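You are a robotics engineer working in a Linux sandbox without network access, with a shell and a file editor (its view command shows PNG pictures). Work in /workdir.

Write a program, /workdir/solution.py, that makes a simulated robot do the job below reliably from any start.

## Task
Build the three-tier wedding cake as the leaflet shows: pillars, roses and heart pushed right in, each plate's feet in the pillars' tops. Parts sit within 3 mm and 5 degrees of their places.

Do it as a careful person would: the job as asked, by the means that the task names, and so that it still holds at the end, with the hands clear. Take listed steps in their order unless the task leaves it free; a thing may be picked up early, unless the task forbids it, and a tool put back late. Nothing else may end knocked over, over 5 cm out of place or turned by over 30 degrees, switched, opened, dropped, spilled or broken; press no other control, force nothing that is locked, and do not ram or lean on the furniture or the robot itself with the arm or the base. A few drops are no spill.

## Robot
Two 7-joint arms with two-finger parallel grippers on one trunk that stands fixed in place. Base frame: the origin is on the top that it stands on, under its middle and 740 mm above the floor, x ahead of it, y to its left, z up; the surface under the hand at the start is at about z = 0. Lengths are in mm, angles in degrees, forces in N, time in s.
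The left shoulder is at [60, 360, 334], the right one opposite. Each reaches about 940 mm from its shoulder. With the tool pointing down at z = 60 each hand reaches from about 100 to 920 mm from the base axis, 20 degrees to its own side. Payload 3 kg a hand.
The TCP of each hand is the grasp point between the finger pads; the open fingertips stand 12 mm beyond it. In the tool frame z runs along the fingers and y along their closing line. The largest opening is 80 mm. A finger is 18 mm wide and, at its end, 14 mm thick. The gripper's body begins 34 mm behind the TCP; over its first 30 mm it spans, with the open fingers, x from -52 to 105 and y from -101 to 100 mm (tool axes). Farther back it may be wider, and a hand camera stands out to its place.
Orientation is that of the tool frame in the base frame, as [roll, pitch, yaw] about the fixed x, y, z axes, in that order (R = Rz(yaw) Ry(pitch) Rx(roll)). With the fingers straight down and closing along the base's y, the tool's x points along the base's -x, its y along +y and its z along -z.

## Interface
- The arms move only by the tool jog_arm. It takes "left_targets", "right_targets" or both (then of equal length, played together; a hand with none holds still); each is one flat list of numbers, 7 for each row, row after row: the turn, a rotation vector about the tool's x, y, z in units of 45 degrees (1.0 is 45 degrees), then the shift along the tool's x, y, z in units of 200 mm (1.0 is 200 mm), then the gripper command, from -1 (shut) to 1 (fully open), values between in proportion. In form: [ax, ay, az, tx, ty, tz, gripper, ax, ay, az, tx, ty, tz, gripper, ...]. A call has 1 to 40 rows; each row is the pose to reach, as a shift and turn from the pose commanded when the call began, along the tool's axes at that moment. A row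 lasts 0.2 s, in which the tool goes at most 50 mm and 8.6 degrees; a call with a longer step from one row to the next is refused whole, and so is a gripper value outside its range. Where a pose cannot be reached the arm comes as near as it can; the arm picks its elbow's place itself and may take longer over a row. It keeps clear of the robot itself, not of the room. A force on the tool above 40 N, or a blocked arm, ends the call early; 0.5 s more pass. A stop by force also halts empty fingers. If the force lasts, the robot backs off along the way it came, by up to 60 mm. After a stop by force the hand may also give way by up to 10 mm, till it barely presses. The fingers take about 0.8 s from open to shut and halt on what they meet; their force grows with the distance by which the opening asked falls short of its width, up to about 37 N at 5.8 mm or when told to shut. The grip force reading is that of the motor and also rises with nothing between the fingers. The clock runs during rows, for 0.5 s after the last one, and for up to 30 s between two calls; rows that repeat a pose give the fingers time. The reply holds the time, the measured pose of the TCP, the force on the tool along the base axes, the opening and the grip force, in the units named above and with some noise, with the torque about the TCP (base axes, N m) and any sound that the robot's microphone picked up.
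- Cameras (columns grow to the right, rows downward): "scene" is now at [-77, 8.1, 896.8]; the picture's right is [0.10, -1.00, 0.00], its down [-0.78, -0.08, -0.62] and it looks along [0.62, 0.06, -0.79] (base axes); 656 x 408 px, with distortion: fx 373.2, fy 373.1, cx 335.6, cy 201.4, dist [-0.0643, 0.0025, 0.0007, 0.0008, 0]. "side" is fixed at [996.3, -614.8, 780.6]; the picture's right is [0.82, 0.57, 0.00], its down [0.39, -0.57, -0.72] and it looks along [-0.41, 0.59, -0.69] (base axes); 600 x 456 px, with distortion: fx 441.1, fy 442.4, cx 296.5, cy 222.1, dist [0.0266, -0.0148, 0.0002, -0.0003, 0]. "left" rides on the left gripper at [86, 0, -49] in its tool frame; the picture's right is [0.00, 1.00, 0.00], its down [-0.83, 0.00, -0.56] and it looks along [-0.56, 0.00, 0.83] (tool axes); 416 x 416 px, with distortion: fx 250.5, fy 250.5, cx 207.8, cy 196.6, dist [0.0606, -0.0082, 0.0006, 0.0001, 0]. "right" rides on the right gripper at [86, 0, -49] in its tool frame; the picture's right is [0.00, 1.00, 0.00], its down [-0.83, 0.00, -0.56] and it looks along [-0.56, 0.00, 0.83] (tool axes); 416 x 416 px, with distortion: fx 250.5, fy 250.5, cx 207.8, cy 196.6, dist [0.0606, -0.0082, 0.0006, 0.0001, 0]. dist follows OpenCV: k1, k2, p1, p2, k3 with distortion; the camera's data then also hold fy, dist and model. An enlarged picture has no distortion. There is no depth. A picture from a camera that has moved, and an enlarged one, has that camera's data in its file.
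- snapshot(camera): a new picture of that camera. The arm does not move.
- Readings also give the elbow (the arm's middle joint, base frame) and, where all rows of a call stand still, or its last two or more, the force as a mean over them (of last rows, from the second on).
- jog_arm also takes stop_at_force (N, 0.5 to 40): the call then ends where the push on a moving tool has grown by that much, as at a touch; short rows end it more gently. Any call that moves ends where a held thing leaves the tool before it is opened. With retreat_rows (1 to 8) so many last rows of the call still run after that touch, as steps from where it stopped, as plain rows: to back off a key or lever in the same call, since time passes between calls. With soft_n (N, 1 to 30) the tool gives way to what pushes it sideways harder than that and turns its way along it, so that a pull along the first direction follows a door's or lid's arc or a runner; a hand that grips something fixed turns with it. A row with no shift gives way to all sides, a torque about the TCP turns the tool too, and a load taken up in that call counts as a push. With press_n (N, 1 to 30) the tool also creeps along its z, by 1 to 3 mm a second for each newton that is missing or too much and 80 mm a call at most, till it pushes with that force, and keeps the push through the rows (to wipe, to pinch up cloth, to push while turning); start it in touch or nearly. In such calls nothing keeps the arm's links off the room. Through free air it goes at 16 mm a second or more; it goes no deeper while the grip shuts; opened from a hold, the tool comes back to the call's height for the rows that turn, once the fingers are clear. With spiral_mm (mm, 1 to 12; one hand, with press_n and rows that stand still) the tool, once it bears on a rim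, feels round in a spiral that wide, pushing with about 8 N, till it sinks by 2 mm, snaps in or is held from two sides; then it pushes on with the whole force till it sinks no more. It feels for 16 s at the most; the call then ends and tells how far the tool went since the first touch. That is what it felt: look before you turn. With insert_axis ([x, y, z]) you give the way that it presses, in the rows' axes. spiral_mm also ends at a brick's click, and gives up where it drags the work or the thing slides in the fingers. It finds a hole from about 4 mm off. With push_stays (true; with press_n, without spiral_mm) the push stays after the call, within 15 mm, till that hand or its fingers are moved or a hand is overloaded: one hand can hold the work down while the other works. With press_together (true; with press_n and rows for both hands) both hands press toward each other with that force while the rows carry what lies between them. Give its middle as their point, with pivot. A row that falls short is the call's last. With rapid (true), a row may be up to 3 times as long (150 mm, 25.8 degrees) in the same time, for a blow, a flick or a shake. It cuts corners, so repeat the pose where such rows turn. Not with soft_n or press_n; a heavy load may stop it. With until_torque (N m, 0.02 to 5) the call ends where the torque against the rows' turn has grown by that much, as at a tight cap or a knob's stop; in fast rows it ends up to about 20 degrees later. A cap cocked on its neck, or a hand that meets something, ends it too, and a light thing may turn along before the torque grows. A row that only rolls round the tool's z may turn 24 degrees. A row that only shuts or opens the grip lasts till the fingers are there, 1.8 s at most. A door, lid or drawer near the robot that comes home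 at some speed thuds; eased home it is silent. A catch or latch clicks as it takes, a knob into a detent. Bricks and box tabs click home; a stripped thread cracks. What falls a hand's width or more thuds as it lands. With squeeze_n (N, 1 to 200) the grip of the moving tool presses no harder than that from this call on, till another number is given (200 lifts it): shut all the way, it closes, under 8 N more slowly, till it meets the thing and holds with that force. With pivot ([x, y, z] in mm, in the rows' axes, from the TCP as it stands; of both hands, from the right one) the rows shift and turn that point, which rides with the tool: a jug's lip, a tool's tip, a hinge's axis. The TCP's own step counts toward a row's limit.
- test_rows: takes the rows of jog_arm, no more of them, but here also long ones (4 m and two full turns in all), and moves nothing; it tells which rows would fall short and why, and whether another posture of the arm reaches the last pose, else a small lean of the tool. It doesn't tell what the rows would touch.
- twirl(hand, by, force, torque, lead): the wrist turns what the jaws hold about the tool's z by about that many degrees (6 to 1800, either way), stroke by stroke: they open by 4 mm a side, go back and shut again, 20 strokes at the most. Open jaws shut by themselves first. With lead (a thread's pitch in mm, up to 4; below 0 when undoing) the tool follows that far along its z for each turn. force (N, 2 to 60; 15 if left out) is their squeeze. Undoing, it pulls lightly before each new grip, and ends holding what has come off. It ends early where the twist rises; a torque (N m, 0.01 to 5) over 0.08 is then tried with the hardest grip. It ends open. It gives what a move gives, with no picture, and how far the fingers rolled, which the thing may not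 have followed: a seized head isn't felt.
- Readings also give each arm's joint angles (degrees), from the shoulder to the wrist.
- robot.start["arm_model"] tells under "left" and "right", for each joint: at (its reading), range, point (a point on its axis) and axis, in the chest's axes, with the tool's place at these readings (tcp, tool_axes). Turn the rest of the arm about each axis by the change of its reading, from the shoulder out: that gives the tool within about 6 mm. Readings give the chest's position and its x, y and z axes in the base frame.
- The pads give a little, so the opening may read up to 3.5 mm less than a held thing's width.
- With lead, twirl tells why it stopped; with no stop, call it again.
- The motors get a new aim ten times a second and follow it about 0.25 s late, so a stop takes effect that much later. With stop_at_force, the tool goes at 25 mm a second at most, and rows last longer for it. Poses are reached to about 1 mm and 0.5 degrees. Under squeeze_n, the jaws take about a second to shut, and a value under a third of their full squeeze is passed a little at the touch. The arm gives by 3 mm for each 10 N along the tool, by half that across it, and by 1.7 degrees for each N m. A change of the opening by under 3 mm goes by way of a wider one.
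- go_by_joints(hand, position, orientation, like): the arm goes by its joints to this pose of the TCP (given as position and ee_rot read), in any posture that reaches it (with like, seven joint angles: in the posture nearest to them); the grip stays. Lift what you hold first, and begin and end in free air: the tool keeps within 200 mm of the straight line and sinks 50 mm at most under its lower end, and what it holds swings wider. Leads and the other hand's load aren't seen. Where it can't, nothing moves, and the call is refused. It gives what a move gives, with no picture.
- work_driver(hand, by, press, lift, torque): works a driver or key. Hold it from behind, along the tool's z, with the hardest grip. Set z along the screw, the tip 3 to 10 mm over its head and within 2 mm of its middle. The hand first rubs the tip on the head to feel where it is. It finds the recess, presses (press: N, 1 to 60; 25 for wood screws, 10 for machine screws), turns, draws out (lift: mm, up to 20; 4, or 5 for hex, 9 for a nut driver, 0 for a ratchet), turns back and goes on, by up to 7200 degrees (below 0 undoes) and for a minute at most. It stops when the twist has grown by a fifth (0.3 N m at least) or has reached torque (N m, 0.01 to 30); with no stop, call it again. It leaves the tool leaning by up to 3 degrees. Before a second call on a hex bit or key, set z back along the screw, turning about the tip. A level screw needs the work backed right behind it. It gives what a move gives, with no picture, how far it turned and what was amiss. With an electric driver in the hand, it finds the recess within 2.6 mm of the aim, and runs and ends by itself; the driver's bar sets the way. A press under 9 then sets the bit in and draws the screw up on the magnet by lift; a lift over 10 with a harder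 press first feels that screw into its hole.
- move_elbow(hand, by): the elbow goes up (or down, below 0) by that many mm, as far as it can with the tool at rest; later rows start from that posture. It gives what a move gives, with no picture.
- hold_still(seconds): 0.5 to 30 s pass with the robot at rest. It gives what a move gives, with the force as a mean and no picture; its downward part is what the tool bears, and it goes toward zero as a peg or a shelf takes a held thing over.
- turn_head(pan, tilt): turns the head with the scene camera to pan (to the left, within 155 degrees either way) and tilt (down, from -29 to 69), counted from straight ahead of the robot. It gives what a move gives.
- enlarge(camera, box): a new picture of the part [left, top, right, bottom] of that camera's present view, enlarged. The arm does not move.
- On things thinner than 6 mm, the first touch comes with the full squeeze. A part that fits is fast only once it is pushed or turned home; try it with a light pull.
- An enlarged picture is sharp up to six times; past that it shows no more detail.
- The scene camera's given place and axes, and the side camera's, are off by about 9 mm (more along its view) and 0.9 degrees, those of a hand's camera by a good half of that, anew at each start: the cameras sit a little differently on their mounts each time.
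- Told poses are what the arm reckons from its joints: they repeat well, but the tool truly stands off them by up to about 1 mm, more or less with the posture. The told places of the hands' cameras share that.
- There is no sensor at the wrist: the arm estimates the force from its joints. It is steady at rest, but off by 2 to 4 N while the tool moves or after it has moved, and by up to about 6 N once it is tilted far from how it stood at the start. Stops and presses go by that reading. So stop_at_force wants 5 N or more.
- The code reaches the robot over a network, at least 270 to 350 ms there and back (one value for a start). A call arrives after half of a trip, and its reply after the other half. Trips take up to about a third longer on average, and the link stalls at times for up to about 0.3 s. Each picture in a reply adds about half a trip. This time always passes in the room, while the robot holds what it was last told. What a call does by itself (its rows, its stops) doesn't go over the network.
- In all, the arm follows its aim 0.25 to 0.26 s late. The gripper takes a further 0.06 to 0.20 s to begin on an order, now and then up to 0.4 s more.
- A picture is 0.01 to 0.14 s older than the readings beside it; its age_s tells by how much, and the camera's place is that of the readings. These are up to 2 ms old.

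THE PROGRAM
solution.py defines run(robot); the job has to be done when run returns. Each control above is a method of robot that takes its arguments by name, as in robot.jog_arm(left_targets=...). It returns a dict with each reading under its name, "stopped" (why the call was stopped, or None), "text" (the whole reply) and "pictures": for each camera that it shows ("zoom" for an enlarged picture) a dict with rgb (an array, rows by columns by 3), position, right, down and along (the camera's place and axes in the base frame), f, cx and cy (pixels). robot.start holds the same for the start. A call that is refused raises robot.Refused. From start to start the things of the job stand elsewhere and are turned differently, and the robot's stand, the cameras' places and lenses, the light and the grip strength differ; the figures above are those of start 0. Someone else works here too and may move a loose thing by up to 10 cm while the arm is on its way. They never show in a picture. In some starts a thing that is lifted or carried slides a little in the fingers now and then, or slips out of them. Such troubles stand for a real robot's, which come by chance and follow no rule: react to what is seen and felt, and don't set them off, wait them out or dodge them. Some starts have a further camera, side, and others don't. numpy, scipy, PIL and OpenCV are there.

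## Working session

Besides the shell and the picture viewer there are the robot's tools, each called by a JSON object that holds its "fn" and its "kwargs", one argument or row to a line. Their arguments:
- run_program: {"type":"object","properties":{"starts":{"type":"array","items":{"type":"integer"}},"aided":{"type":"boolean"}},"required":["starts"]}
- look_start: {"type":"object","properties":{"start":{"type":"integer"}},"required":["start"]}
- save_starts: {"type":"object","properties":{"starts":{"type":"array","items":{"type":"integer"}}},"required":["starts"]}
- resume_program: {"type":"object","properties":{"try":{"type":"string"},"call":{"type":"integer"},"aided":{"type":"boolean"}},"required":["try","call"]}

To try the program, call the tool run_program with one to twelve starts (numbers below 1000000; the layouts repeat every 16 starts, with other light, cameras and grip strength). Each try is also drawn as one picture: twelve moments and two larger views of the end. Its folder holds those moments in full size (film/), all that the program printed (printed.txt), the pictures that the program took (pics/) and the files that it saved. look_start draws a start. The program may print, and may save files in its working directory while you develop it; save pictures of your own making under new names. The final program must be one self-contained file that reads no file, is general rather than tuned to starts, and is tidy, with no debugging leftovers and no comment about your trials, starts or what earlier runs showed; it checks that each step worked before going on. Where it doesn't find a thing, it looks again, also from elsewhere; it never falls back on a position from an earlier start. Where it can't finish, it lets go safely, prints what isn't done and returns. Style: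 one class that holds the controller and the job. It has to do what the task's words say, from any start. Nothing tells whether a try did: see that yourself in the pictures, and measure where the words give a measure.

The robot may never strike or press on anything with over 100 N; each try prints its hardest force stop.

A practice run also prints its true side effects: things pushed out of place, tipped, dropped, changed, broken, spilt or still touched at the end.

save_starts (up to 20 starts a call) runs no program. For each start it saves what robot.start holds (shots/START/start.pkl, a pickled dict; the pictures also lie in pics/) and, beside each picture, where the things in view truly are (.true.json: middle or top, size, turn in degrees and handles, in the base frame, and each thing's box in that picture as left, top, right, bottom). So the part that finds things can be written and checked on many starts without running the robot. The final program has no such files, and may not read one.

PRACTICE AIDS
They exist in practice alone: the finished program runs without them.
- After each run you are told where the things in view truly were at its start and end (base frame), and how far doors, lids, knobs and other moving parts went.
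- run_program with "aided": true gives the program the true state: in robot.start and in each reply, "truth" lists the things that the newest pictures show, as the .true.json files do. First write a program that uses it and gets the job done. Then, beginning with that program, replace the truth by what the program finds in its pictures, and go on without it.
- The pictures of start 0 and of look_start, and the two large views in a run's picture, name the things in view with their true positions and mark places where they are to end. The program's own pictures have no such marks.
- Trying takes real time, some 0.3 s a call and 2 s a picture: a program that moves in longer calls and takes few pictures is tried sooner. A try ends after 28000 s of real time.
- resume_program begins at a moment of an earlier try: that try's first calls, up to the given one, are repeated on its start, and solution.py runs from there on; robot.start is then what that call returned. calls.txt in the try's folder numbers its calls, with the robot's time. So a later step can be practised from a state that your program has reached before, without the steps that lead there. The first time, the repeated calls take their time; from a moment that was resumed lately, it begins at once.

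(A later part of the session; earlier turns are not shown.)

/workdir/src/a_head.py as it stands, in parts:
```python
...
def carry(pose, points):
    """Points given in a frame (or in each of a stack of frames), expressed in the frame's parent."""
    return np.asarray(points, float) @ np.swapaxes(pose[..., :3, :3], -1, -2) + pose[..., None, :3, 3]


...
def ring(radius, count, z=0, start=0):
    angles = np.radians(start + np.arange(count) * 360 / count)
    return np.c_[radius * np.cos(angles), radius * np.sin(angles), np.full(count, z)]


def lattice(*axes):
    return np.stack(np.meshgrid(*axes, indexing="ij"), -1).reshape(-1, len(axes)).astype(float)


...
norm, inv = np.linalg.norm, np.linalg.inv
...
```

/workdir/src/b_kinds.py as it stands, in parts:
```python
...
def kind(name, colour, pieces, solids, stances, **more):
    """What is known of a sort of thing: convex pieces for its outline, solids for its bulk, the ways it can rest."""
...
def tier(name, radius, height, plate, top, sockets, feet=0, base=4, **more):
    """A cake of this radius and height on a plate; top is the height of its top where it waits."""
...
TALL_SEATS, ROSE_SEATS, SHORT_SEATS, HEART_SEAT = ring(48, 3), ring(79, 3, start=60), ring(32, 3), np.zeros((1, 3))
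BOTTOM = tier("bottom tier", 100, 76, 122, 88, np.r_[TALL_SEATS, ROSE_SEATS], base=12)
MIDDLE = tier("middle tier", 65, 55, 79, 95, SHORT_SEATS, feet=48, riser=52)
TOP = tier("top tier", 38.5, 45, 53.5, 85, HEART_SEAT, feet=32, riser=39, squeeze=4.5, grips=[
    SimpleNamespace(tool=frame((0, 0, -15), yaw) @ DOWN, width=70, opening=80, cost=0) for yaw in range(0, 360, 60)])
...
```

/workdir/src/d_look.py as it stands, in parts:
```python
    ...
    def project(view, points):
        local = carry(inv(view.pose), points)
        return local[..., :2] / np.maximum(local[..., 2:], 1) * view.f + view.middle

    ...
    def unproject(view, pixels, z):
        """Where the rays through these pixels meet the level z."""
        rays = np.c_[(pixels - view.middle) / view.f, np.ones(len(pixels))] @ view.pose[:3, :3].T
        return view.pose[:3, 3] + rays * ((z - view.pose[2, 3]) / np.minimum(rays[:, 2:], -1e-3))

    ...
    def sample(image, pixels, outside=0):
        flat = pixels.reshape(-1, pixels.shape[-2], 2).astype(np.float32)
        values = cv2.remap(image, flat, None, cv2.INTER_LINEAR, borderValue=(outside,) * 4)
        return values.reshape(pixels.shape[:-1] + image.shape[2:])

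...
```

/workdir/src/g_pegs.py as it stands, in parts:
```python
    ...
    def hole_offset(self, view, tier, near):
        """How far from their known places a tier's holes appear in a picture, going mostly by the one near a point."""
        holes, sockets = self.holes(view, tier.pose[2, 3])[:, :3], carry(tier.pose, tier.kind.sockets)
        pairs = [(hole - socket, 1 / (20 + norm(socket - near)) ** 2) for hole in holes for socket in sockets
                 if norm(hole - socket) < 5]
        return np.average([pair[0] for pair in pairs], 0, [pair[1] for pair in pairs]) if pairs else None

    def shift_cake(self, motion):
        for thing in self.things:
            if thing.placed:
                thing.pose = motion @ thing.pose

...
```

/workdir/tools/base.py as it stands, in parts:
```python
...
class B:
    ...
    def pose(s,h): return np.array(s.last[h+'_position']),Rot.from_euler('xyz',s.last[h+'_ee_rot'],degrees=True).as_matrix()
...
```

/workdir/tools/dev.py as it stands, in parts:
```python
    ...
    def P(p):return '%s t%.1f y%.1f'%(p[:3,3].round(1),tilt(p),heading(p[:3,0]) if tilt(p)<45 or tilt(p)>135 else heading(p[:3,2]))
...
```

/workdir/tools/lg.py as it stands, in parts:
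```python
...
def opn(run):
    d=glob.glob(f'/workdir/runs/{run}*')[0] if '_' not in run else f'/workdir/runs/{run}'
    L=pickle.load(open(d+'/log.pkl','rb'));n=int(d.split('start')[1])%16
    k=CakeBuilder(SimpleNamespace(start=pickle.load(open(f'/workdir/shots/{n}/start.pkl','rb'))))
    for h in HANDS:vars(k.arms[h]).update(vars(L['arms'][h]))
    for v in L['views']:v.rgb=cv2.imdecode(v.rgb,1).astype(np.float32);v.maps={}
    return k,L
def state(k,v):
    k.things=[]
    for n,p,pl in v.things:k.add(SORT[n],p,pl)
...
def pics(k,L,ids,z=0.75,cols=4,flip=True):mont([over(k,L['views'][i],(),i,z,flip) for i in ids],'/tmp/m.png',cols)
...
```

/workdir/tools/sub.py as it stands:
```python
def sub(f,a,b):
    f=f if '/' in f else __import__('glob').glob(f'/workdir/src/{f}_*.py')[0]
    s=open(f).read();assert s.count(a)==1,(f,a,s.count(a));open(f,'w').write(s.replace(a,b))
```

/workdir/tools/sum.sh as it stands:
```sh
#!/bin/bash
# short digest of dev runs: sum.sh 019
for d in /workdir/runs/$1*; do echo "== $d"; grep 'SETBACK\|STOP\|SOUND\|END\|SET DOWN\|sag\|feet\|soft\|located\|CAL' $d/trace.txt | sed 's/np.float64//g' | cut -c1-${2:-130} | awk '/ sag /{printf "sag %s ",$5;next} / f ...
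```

```bash
cd /workdir && sed -i "s/grep 'SETBACK/grep -v photo \$d\/trace.txt | grep 'SETBACK/; s/CAL' \$d\/trace.txt/CAL'/" tools/sum.sh; grep 'STOP' runs/019_start14/trace.txt runs/019_start8/trace.txt | cut -c1-400;  grep -v '  \. \|park\|photo' runs/019_start14/trace.txt | grep -v 'fit' | head -50 | cut -c1-110;  PYTHONPATH=$PYTHONPATH:tools python3 -c "
from lg import *
k,L=opn('019_start14')
pics(k,L,[120,121,110,111,112,114],z=1.0,cols=3)
"
```

```text
runs/019_start14/trace.txt:534/810 #157   . jog l 16 [574.7 -19.8 112.2] t177.1 y89.5 lag [0.97 0.16] F [1.6 1.5 1.7] gap 31.40 9.20 STOP stopped in row 16 (left hand): the force on the tool changed by as much as was asked; the commanded pose now lies on the row's line, as far along as the tool got
runs/019_start8/trace.txt:185/251 #97   . jog l 16 [574.6  31.9 112.3] t179.0 y164.6 lag [0.62 0.31] F [-0.3  2.9  1.2] gap 31.50 9.90 STOP stopped in row 16 (left hand): the force on the tool changed by as much as was asked; the commanded pose now lies on the row's line, as far along as the tool got
26/36 #14 ADD bottom tier [619.2  55.3  88. ] t0.0 y180.0 
52/66 #25 CAL right [614.1  49.   85.4] t0.0 y179.5 [-0.67 -2.79  9.96] 1.00
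82/98 #37 CAL left [614.7  50.3  87.9] t0.0 y179.6 [ 0.07  3.42 -6.32] 1.00
94/114 #42 ADD top tier [ 558.5 -232.9   85. ] t0.0 y180.0 
94/115 #43 ADD pillar block [ 731.4 -211.2   22. ] t0.0 y109.6 
94/117 #44 ADD short pillar [ 688.  -113.3   12.7] t90.0 y106.3 
94/119 #45 ADD short pillar [ 760.2 -201.1   16. ] t0.0 y0.0 
94/120 #46 ADD short pillar [ 756.7 -338.4   14.6] t92.5 y-109.5 
94/125 #47 ADD tall pillar [ 610.5 -166.6   12.9] t90.3 y130.2 
94/126 #48 ADD tall pillar [ 703.9 -221.2    8. ] t0.0 y0.0 
107/135 #53 ADD middle tier [550.4 288.   95. ] t0.0 y180.0 
107/138 #54 ADD flower block [722.7 334.2  22. ] t0.0 y98.3 
107/140 #55 ADD rose [719.6 365.2  22. ] t0.0 y0.0 
107/141 #56 ADD rose [737.2 238.6  22. ] t0.0 y0.0 
107/142 #57 ADD rose [728.5 302.4  22. ] t0.0 y0.0 
107/144 #58 ADD heart [709.7 429.1  22. ] t0.0 y98.5 
118/155 #62 ADD leaflet [ 331.5 -135.     0. ] t0.0 y13.5 
284/429 #80 ADD short pillar [ 757.6 -338.3   12.2] t89.1 y-109.1 
418/660 #103 ADD tall pillar [ 746.5 -315.5    0. ] t0.0 y0.0 
435/672 #107 ADD short pillar [ 688.5 -109.7    2.7] t67.3 y110.8 
442/681 #111 ADD tall pillar [ 609.7 -167.1   16.1] t91.6 y130.5 
451/692 #115 ADD short pillar [ 757.9 -336.8   14.5] t92.2 y-108.7 
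458/702 #119 ADD tall pillar [ 739.9 -314.     7.3] t2.6 y21.1 
458/704 #119 TAKE left rose [719.6 365.2  22. ] t0.0 y0.0 (0, 3.6, 32) slope 0.00 room 9.30
479/724 #127 WORK left [693.4  49.1 110.6] t180.0 y89.6 room 9.30
487/736 #130  eyes ['left', 'right']
487/740 #132  offset left [0.49 0.56 0.  ]
487/740 #132  offset right [1.23 0.88 0.  ]
490/746 #135  offset left None
490/746 #135  offset right [1.25 0.93 0.  ]
499/759 #140  offset left None
499/759 #140  offset right [1.33 1.16 0.  ]
499/759 #140 ADD rose [693.4  49.1  66. ] t0.0 y-30.4 placed
499/761 #140 TAKE left rose [737.2 238.6  22. ] t0.0 y0.0 (0, 3.6, 32) slope 0.00 room 9.30
516/779 #148 WORK left [574.4 -18.4 110.6] t180.0 y89.6 room 9.30
526/793 #151  eyes ['left', 'right']
526/796 #153  offset left [ 0.99 -0.41  0.  ]
526/796 #153  offset right [-2.22  2.17  0.  ]
529/802 #156  offset left None
529/802 #156  offset right None
537/816 #161  offset left None
537/816 #161  offset right None
537/817 #161 ADD rose [574.4 -18.4  66. ] t0.0 y-30.4 placed
537/819 #161 TAKE left rose [728.5 302.4  22. ] t0.0 y0.0 (0, 3.6, 32) slope 0.00 room 9.30
556/840 #169 WORK left [575.4 118.4 110.6] t180.0 y119.6 room 9.30
564/851 #171  eyes ['left', 'right']
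564/854 #173  offset left [-0.06 -0.21  0.  ]
564/854 #173  offset right [0.41 0.61 0.  ]
566/860 #176  offset left [0.3  0.13 0.  ]
566/860 #176  offset right [0.46 0.7  0.  ]
```

View /tmp/m.png

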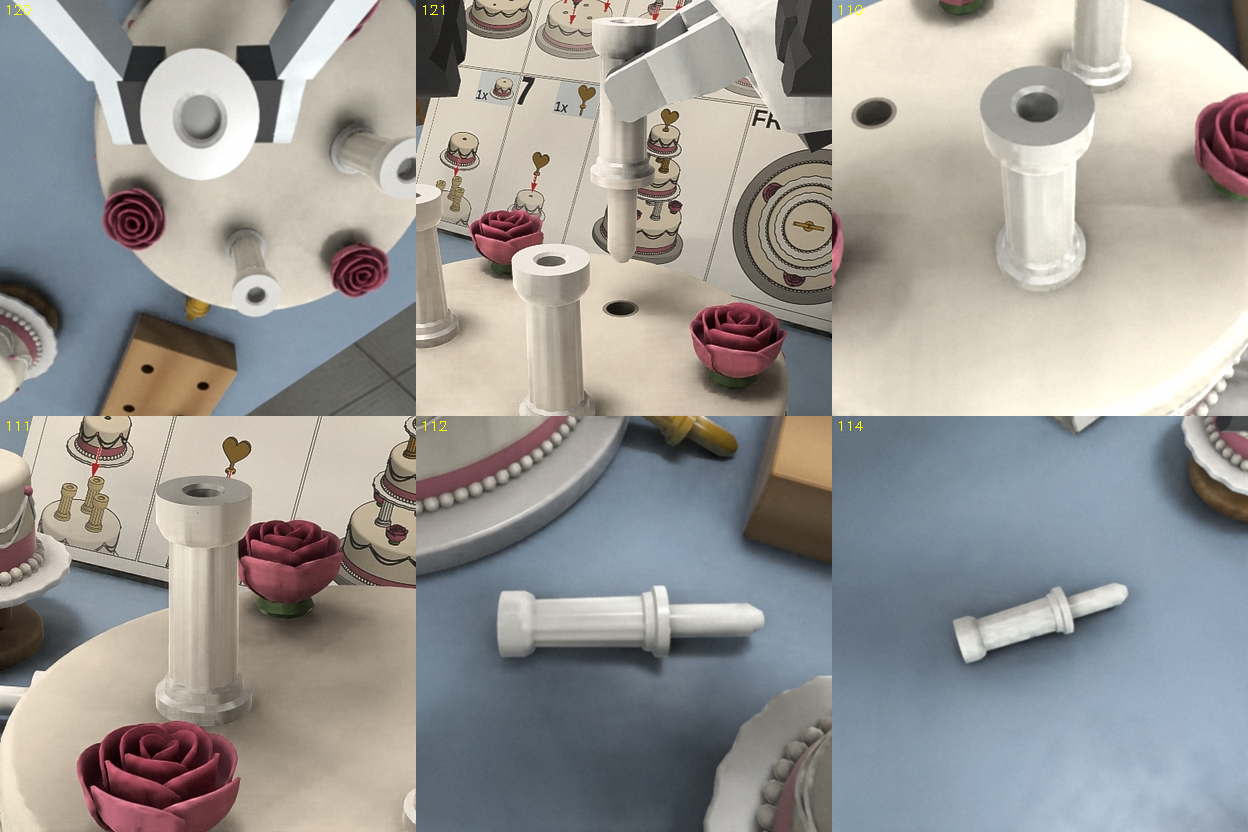

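```bash
cd /workdir && cat > /tmp/t1.py <<'E'
from lg import *
import collections
def why(self,view,z,target):
        grey = cv2.GaussianBlur(view.rgb.mean(2), (0, 0), 0.7)
        scale = view.f / norm(self.unproject(view, np.array([grey.shape]) / 2, z)[0] - view.pose[:3, 3])
        ground = cv2.morphologyEx(grey, cv2.MORPH_CLOSE, np.ones((int(12 * scale) * 2 + 3,) * 2, np.uint8))
        shade = grey / (ground + 1)
        count, labels, stats, _ = cv2.connectedComponentsWithStats((shade < 0.75).astype(np.uint8))
        u=self.project(view,target[None])[0].round().astype(int)
        if u.min()<0 or u.max()>415:return 'out'
        label=labels[u[1],u[0]];spokes=ring(1,32)
        if label==0:return 'nolabel %.2f'%shade[u[1],u[0]]
        if not (stats[label,4] < 500*scale**2):return 'big %d %.2f'%(stats[label,4],scale)
        rows, columns = np.nonzero(labels == label)
        points = self.unproject(view, np.c_[columns, rows], z)
        centre = points.mean(0)
        spread = np.sqrt(np.maximum(np.linalg.eigvalsh(np.cov(points[:, :2].T)), 0)) * 2
        radius = spread.mean()
        if shade[rows, columns].min() > 0.5 or spread[0] < 0.7 * spread[1] or not 2.5 < radius < 11:return 'shape %s'%spread
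        for _ in range(2):
                steps = np.linspace(radius - 2 - 1 / scale, radius + 2 + 2 / scale, 80)
                values = self.sample(grey, self.project(view, centre + spokes[:, None] * steps[:, None]))
                outer = values[:, -8:].mean(1, keepdims=True)
                radii = steps[-1 - np.argmax(values[:, ::-1] < 0.8 * outer, 1)]
                terms = np.c_[spokes[:, :2], np.ones(len(spokes))]
                *shift, radius = circle = np.linalg.lstsq(terms, radii, rcond=None)[0]
                centre[:2] += shift
        return 'std %.2f/%.2f outer %.2f off %s r %.1f'%(np.std(radii - terms @ circle),0.3+.3/scale,outer.min()/outer.max(),(centre-target)[:2],radius)
for run in ('019_start14','019_start8','019_start3','019_start1'):
  k,L=opn(run);n=0;miss=0
  for i,v in enumerate(L['views']):
    if 'pictures' not in v.stack:continue
    state(k,v);T=[t for t in k.things if t.placed and not t.kind.peg][-1]
    tool=[P for P in v.tools.values() if norm(P[:2,3]-T.pose[:2,3])<110][0]
    S=carry(T.pose,T.kind.sockets);s=S[norm(S[:,:2]-tool[:2,3],axis=1).argmin()]
    if tool[2,3]-s[2]<(35 if T.kind is BOTTOM else 20):continue
    n+=1
    if k.hole_offset(v,T,s) is None:
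        miss+=1
        if miss<14:print(run[4:],i,v.hand,'own' if v.tools[v.hand] is tool else 'obs',why(k,v,T.pose[2,3],s))
  print(run,n,miss)
E
PYTHONPATH=$PYTHONPATH:tools python3 /tmp/t1.py
```

```text
start14 76 left own std 0.36/0.40 outer 0.27 off [0.35 0.75] r 4.9
start14 78 left own big 30972 5.00
start14 84 left own std 0.40/0.40 outer 0.41 off [ 0.9  -0.05] r 4.8
start14 85 right obs shape [5.19 7.43]
start14 86 left own big 39783 5.01
start14 87 right obs big 16338 4.35
start14 94 left own big 29618 4.98
start14 95 right obs big 38136 4.30
start14 100 right own std 0.39/0.46 outer 0.62 off [-0.94 -0.68] r 7.7
start14 102 right own nolabel 0.89
start14 111 left obs nolabel 0.84
start14 120 right own big 1614 1.60
start14 121 left obs shape [ 9.3  18.14]
019_start14 46 27
start8 37 left own std 0.57/0.40 outer 0.25 off [0.2  0.44] r 5.0
start8 39 left own big 27598 4.97
start8 40 right obs big 19279 4.27
start8 45 left own std 0.72/0.40 outer 0.28 off [ 0.46 -0.14] r 5.1
start8 47 left own big 27370 4.94
start8 53 left own std 0.63/0.40 outer 0.35 off [-0.16  0.38] r 5.0
start8 55 left own big 26853 5.00
start8 56 right obs big 33881 4.32
start8 63 right own nolabel 0.86
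start8 72 left obs nolabel 0.83
start8 77 right own std 0.75/0.46 outer 0.69 off [ 0.39 -1.01] r 7.4
start8 79 right own nolabel 0.83
start8 80 left obs nolabel 0.88
019_start8 44 14
start3 43 left own std 0.41/0.40 outer 0.39 off [-0.18  0.26] r 4.8
start3 45 left own big 27875 4.98
start3 51 left own std 0.32/0.40 outer 0.37 off [ 0.42 -0.26] r 4.9
start3 53 left own big 28131 4.97
start3 59 left own std 0.42/0.40 outer 0.28 off [-0.31 -0.12] r 4.7
start3 61 left own big 33217 4.97
start3 69 right own big 8053 3.21
start3 75 right own shape [ 7.58 19.62]
start3 77 right own nolabel 0.76
start3 78 left obs big 36404 3.20
start3 83 right own shape [ 7.52 22.4 ]
start3 85 right own nolabel 0.83
start3 86 left obs shape [3.42 7.63]
019_start3 52 17
start1 36 left own std 0.54/0.40 outer 0.44 off [-0.3  -0.21] r 5.0
start1 38 left own big 30729 5.02
start1 44 left own std 0.43/0.40 outer 0.67 off [-0.57 -0.06] r 5.0
start1 46 left own big 30814 5.01
start1 54 left own big 31049 5.00
start1 55 right obs big 19266 4.34
start1 60 right own shape [ 7.29 26.  ]
start1 62 right own nolabel 0.90
start1 63 left obs big 36459 3.11
start1 70 right own nolabel 0.91
start1 71 left obs big 14125 3.18
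start1 76 right own std 1.28/0.46 outer 0.61 off [-0.18  2.14] r 9.4
start1 77 left obs std 0.31/0.46 outer 0.74 off [ 4.99 -0.35] r 7.5
019_start1 52 20
```

```bash
cd /workdir && PYTHONPATH=$PYTHONPATH:tools python3 - <<'E'
from sub import sub
s=open('src/g_pegs.py').read()
i=s.index('        holes, sockets = self.holes(view, tier.pose[2, 3])');j=s.index('    def shift_cake')
s=s[:i]+'''        grey = np.log(cv2.GaussianBlur(view.rgb.mean(2), (0, 0), 0.7) + 10)
        shifts, offsets, weights = lattice(*[np.linspace(-4, 4, 33)] * 2, [0]), [], []
        for socket, bore in zip(carry(tier.pose, tier.kind.sockets), tier.kind.bores):
            inner, outer = (self.sample(grey, self.project(view, socket + shifts[:, None] + ring(bore + side, 32)))
                            for side in (-0.7, 0.7))
            rim = np.clip((outer - inner) / 0.3, -1, 1).mean(1)
            if rim.max() > 0.75:
                offsets.append(shifts[rim > rim.max() - 0.12].mean(0))
                weights.append((20 + norm(socket - near)) ** -2)
        return np.average(offsets, 0, weights) if offsets else None

'''+s[j:]
open('src/g_pegs.py','w').write(s)
sub('b','np.r_[TALL_SEATS, ROSE_SEATS], base=12)','np.r_[TALL_SEATS, ROSE_SEATS], base=12, bores=[7.7] * 3 + [4.9] * 3)')
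sub('b','feet=48, riser=52)','feet=48, riser=52, bores=[7.7] * 3)')
sub('b','feet=32, riser=39, ','feet=32, riser=39, bores=[4.9], ')
E
cat > /tmp/t1.py <<'E'
from lg import *
def old(self,view,tier,near):
        holes, sockets = self.holes(view, tier.pose[2, 3])[:, :3], carry(tier.pose, tier.kind.sockets)
        pairs = [(hole - socket, 1 / (20 + norm(socket - near)) ** 2) for hole in holes for socket in sockets if norm(hole - socket) < 5]
        return np.average([pair[0] for pair in pairs], 0, [pair[1] for pair in pairs]) if pairs else None
for run in ('019_start14','019_start8','019_start3','019_start1'):
  k,L=opn(run);D=[];out=[]
  for i,v in enumerate(L['views']):
    if 'pictures' not in v.stack:continue
    state(k,v);T=[t for t in k.things if t.placed and not t.kind.peg][-1]
    tool=[P for P in v.tools.values() if norm(P[:2,3]-T.pose[:2,3])<110][0]
    S=carry(T.pose,T.kind.sockets);s=S[norm(S[:,:2]-tool[:2,3],axis=1).argmin()]
    a,b=old(k,v,T,s),k.hole_offset(v,T,s)
    if a is not None and b is not None:
        D.append(norm(a-b))
        if D[-1]>.5:out.append('%d:%s/%s'%(i,a[:2].round(1),b[:2].round(1)))
    elif b is not None:out.append('%d+%s'%(i,b[:2].round(1)))
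    else:out.append('%d%s'%(i,'-' if a is None else 'LOST'))
  print(run,len(D),np.median(D).round(2),' '.join(out))
k,L=opn('019_start14')
for i,v in enumerate(L['views'][:75]):print(i,v.stack[-2][:5],end=' ')
E
PYTHONPATH=$PYTHONPATH:tools python3 /tmp/t1.py; grep 'fit.*take_stock tall' runs/019_start14/trace.txt | cut -c1-110
```

```text
019_start14 19 0.04 76+[0.3 0.6] 78- 84+[ 0.9 -0.2] 85+[-2.4  2.2] 86- 87- 94+[ 1.  -0.2] 95- 100+[-0.9 -0.6] 102- 108:[-0.2  0.3]/[-0.2 -0.2] 111- 120- 121+[-0.4 -0.4] 122- 123+[-0.5 -0.5] 124- 125+[-0.4 -0.5] 126- 127+[-0.4 -0.4] 132- 133+[-0.5 -0.5] 134- 135+[-0.5 -0.5] 136- 137+[-0.5 -0.5] 138- 139+[-0.5 -0.5]
019_start8 30 0.05 37+[0.1 0.5] 39- 40- 45+[-0.  0.] 47- 53+[-0.3  0.3] 55- 56- 63- 72- 77+[-0.1 -0.2] 79- 80- 97+[-0.   0.1]
019_start3 35 0.04 43+[-0.   0.1] 45- 51+[ 0.5 -0.3] 53- 59+[-0.4 -0.2] 61- 69- 75+[ 0.4 -0.1] 77- 78- 83+[ 0.1 -0.1] 85- 86- 117+[-0.6 -0.2] 119+[-0.5 -0.1] 120+[-0.4  0. ] 140+[ 0.  -0.2]
019_start1 32 0.05 36+[-0.3 -0.1] 38- 44+[-0.6  0.1] 46- 54+[ 0.5 -0.1] 55- 59:[4.5 0.1]/[3.7 0.2] 60+[-0.  -0.3] 61:[ 4.6 -0.2]/[ 3.8 -0.1] 62- 63- 67:[2.8 0. ]/[3.7 0.1] 70- 71- 75:[4.9 0. ]/[3.7 0.1] 76+[-0.4 -0.4] 77+[ 3.8 -0.3] 78- 79- 96+[-0.4 -0.5] 110+[-0.5 -0.5] 112+[-0.6 -0.4] 113+[-0.6  0.1] 137+[-0.6  0.6]
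0 scan 1 scan 2 scan 3 scan 4 scan 5 scan 6 scan 7 scan 8 scan 9 calib 10 calib 11 calib 12 calib 13 calib 14 calib 15 calib 16 calib 17 calib 18 calib 19 scan 20 scan 21 scan 22 scan 23 scan 24 scan 25 scan 26 scan 27 scan 28 scan 29 scan 30 scan 31 scan 32 scan 33 scan 34 scan 35 scan 36 scan 37 scan 38 scan 39 scan 40 scan 41 scan 42 scan 43 scan 44 scan 45 scan 46 scan 47 scan 48 scan 49 scan 50 scan 51 scan 52 scan 53 scan 54 scan 55 scan 56 scan 57 scan 58 scan 59 scan 60 scan 61 scan 62 scan 63 scan 64 study 65 study 66 study 67 study 68 study 69 study 70 study 71 study 72 fetch 73 fetch 74 inser 94/125 #47  fit 10 take_stock tall pillar [25] q 0.90 [ 610.5 -166.6   12.9] t90.3 y130.2 d [ 0.1 -0.5 -0.6] a
94/126 #48  fit 11 take_stock tall pillar [26] q 0.79 [ 703.9 -221.2    8. ] t0.0 y0.0 d [-0.8 -0.1  0. ] a0.0
94/128 #49  fit 12 take_stock tall pillar [27] q 0.14 [781.3 208.9   7.7] t84.6 y-96.1 d [ 0.2  0.1 -5.8] a7.0
94/129 #50  fit 13 take_stock tall pillar [28] q 0.09 [775.9 108.1  21.1] t99.4 y90.4 d [8.4 5.7 7.6] a10.6
107/148 #59  fit 20 take_stock tall pillar [36] q 0.09 [317.3  79.5  12.1] t89.5 y54.5 d [-2.6  1.7 -1.4] a3.6
241/386 #74  fit 51 take_stock tall pillar [44] q 0.16 [388.  334.   12.5] t89.7 y29.5 d [-3.   1.2 -1. ] a6.4
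264/421 #77  fit 57 take_stock tall pillar [46] q 0.17 [192.7 176.2  10.7] t87.8 y56.8 d [-3.5  1.3 -2.8] a6.3
308/502 #83  fit 69 take_stock tall pillar [50] q 0.11 [ 725.7 -112.6   50.6] t83.3 y-127.3 d [-0.3 -1.9 -6.9]
334/524 #86  fit 76 take_stock tall pillar [52] q 0.24 [ 745.5 -373.8   22.1] t100.5 y-77.7 d [-0.5 -0.3  8.6]
334/526 #87  fit 77 take_stock tall pillar [53] q 0.11 [ 754.7 -390.3   21.2] t99.6 y-81.5 d [-0.  -0.4  7.7] 
334/527 #88  fit 78 take_stock tall pillar [54] q 0.09 [ 773.6 -502.3    6.3] t83.2 y101.7 d [ 2.3  1.6 -7.2] 
375/603 #95  fit 99 take_stock tall pillar [58] q 0.11 [920.4  -9.2  11.6] t88.9 y-159.1 d [ 0.1 -0.3 -1.9] a3
406/641 #100  fit 109 take_stock tall pillar [61] q 0.13 [456.6  94.4  18. ] t95.9 y-61.3 d [-2.4 -2.6  4.5] a
418/660 #103  fit 117 take_stock tall pillar [63] q 0.62 [ 746.5 -315.5    0. ] t0.0 y0.0 d [0.5 1.  0. ] a0.0
```

```bash
cd /workdir && sed -i 's/np.linspace(-4, 4, 33)/np.linspace(-6.5, 6.5, 45)/' src/g_pegs.py && PYTHONPATH=$PYTHONPATH:tools python3 -c "
from lg import *
k,L=opn('019_start14')
pics(k,L,[19,51,62,64,65,68,70,71],z=1.0,cols=4)
print([(t['name'],t['centre'],t['tilt'],t['yaw']) for t in L['views'][70].truth if 'pillar' in t['name']])
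print([(t['name'],t['centre'],t['tilt'],t['yaw']) for t in L['views'][64].truth if 'pillar' in t['name']])
"; grep 'fit.*study short' runs/019_start14/trace.txt | cut -c1-125 | head -12
```

```text
[('tall white pillar', [741.0, -316.0, 56.0], 3, 123.0), ('short gold pillar', [747.0, -372.0, 13.0], 93, -25.0), ('tall white pillar', [705.0, -220.0, 56.0], 0, 110.0), ('short gold pillar', [761.0, -199.0, 53.0], 0, 110.0), ('tall white pillar', [580.0, -130.0, 13.0], 92, -138.0), ('short gold pillar', [677.0, -78.0, 18.0], 67, -164.0), ('pillar block', [733.0, -209.0, 22.0], 0, 110.0)]
[('tall white pillar', [741.0, -316.0, 56.0], 3, 123.0), ('short gold pillar', [747.0, -372.0, 13.0], 93, -25.0), ('tall white pillar', [705.0, -220.0, 56.0], 0, 110.0), ('short gold pillar', [761.0, -199.0, 53.0], 0, 110.0), ('tall white pillar', [580.0, -130.0, 13.0], 92, -138.0), ('short gold pillar', [677.0, -78.0, 18.0], 67, -164.0), ('pillar block', [733.0, -209.0, 22.0], 0, 110.0)]
435/671 #107  fit 119 study short pillar [64, 65] q 0.58 [ 688.2 -109.6    2.9] t67.0 y110.8 d [ 0.2  3.6 -9.8] a23.6
435/671 #107  fit 120 study short pillar [64, 65] q 0.59 [ 688.5 -109.7    2.7] t67.3 y110.8 d [  3.4   1.7 -10.8] a25.0
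435/671 #107  fit 121 study short pillar [64, 65] q 0.46 [658.  -18.8  29.7] t100.6 y-73.0 d [-13.4  -0.9  16.2] a13.1
435/672 #107  fit 122 study short pillar [64, 65] q 0.46 [658.  -18.9  29.6] t100.4 y-73.1 d [-4.4 -6.  16.1] a10.1
435/672 #107  fit 123 study short pillar [64, 65] q 0.11 [663.4 -58.8  33.9] t119.0 y-67.6 d [-4.8 -8.5 20.4] a31.0
435/672 #107  fit 124 study short pillar [64, 65] q 0.59 [ 688.2 -109.6    2.9] t67.1 y110.7 d [  6.1   7.8 -10.6] a28.8
442/680 #111  fit 126 study short pillar [66, 67] q 0.46 [ 689.7 -109.6    1.5] t65.4 y112.2 d [ 1.2  0.1 -1.2] a2.4
451/692 #115  fit 134 study short pillar [68, 69] q 0.57 [ 757.9 -336.8   14.5] t92.2 y-108.7 d [0.3 1.5 2.3] a4.6
451/692 #115  fit 135 study short pillar [68, 69] q 0.55 [ 757.9 -336.8   14.5] t92.6 y-108.7 d [-0.4  0.3  1. ] a1.9
451/692 #115  fit 136 study short pillar [68, 69] q 0.56 [ 757.9 -336.9   14.5] t92.7 y-108.9 d [-0.9  0.1  1. ] a3.7
451/692 #115  fit 137 study short pillar [68, 69] q 0.56 [ 757.9 -336.8   14.5] t92.5 y-108.7 d [-0.1 -0.3  1. ] a11.2
451/692 #115  fit 138 study short pillar [68, 69] q 0.17 [ 725.4 -432.1   11.4] t88.5 y71.3 d [ 0.8 -0.2 -2.1] a4.5
```

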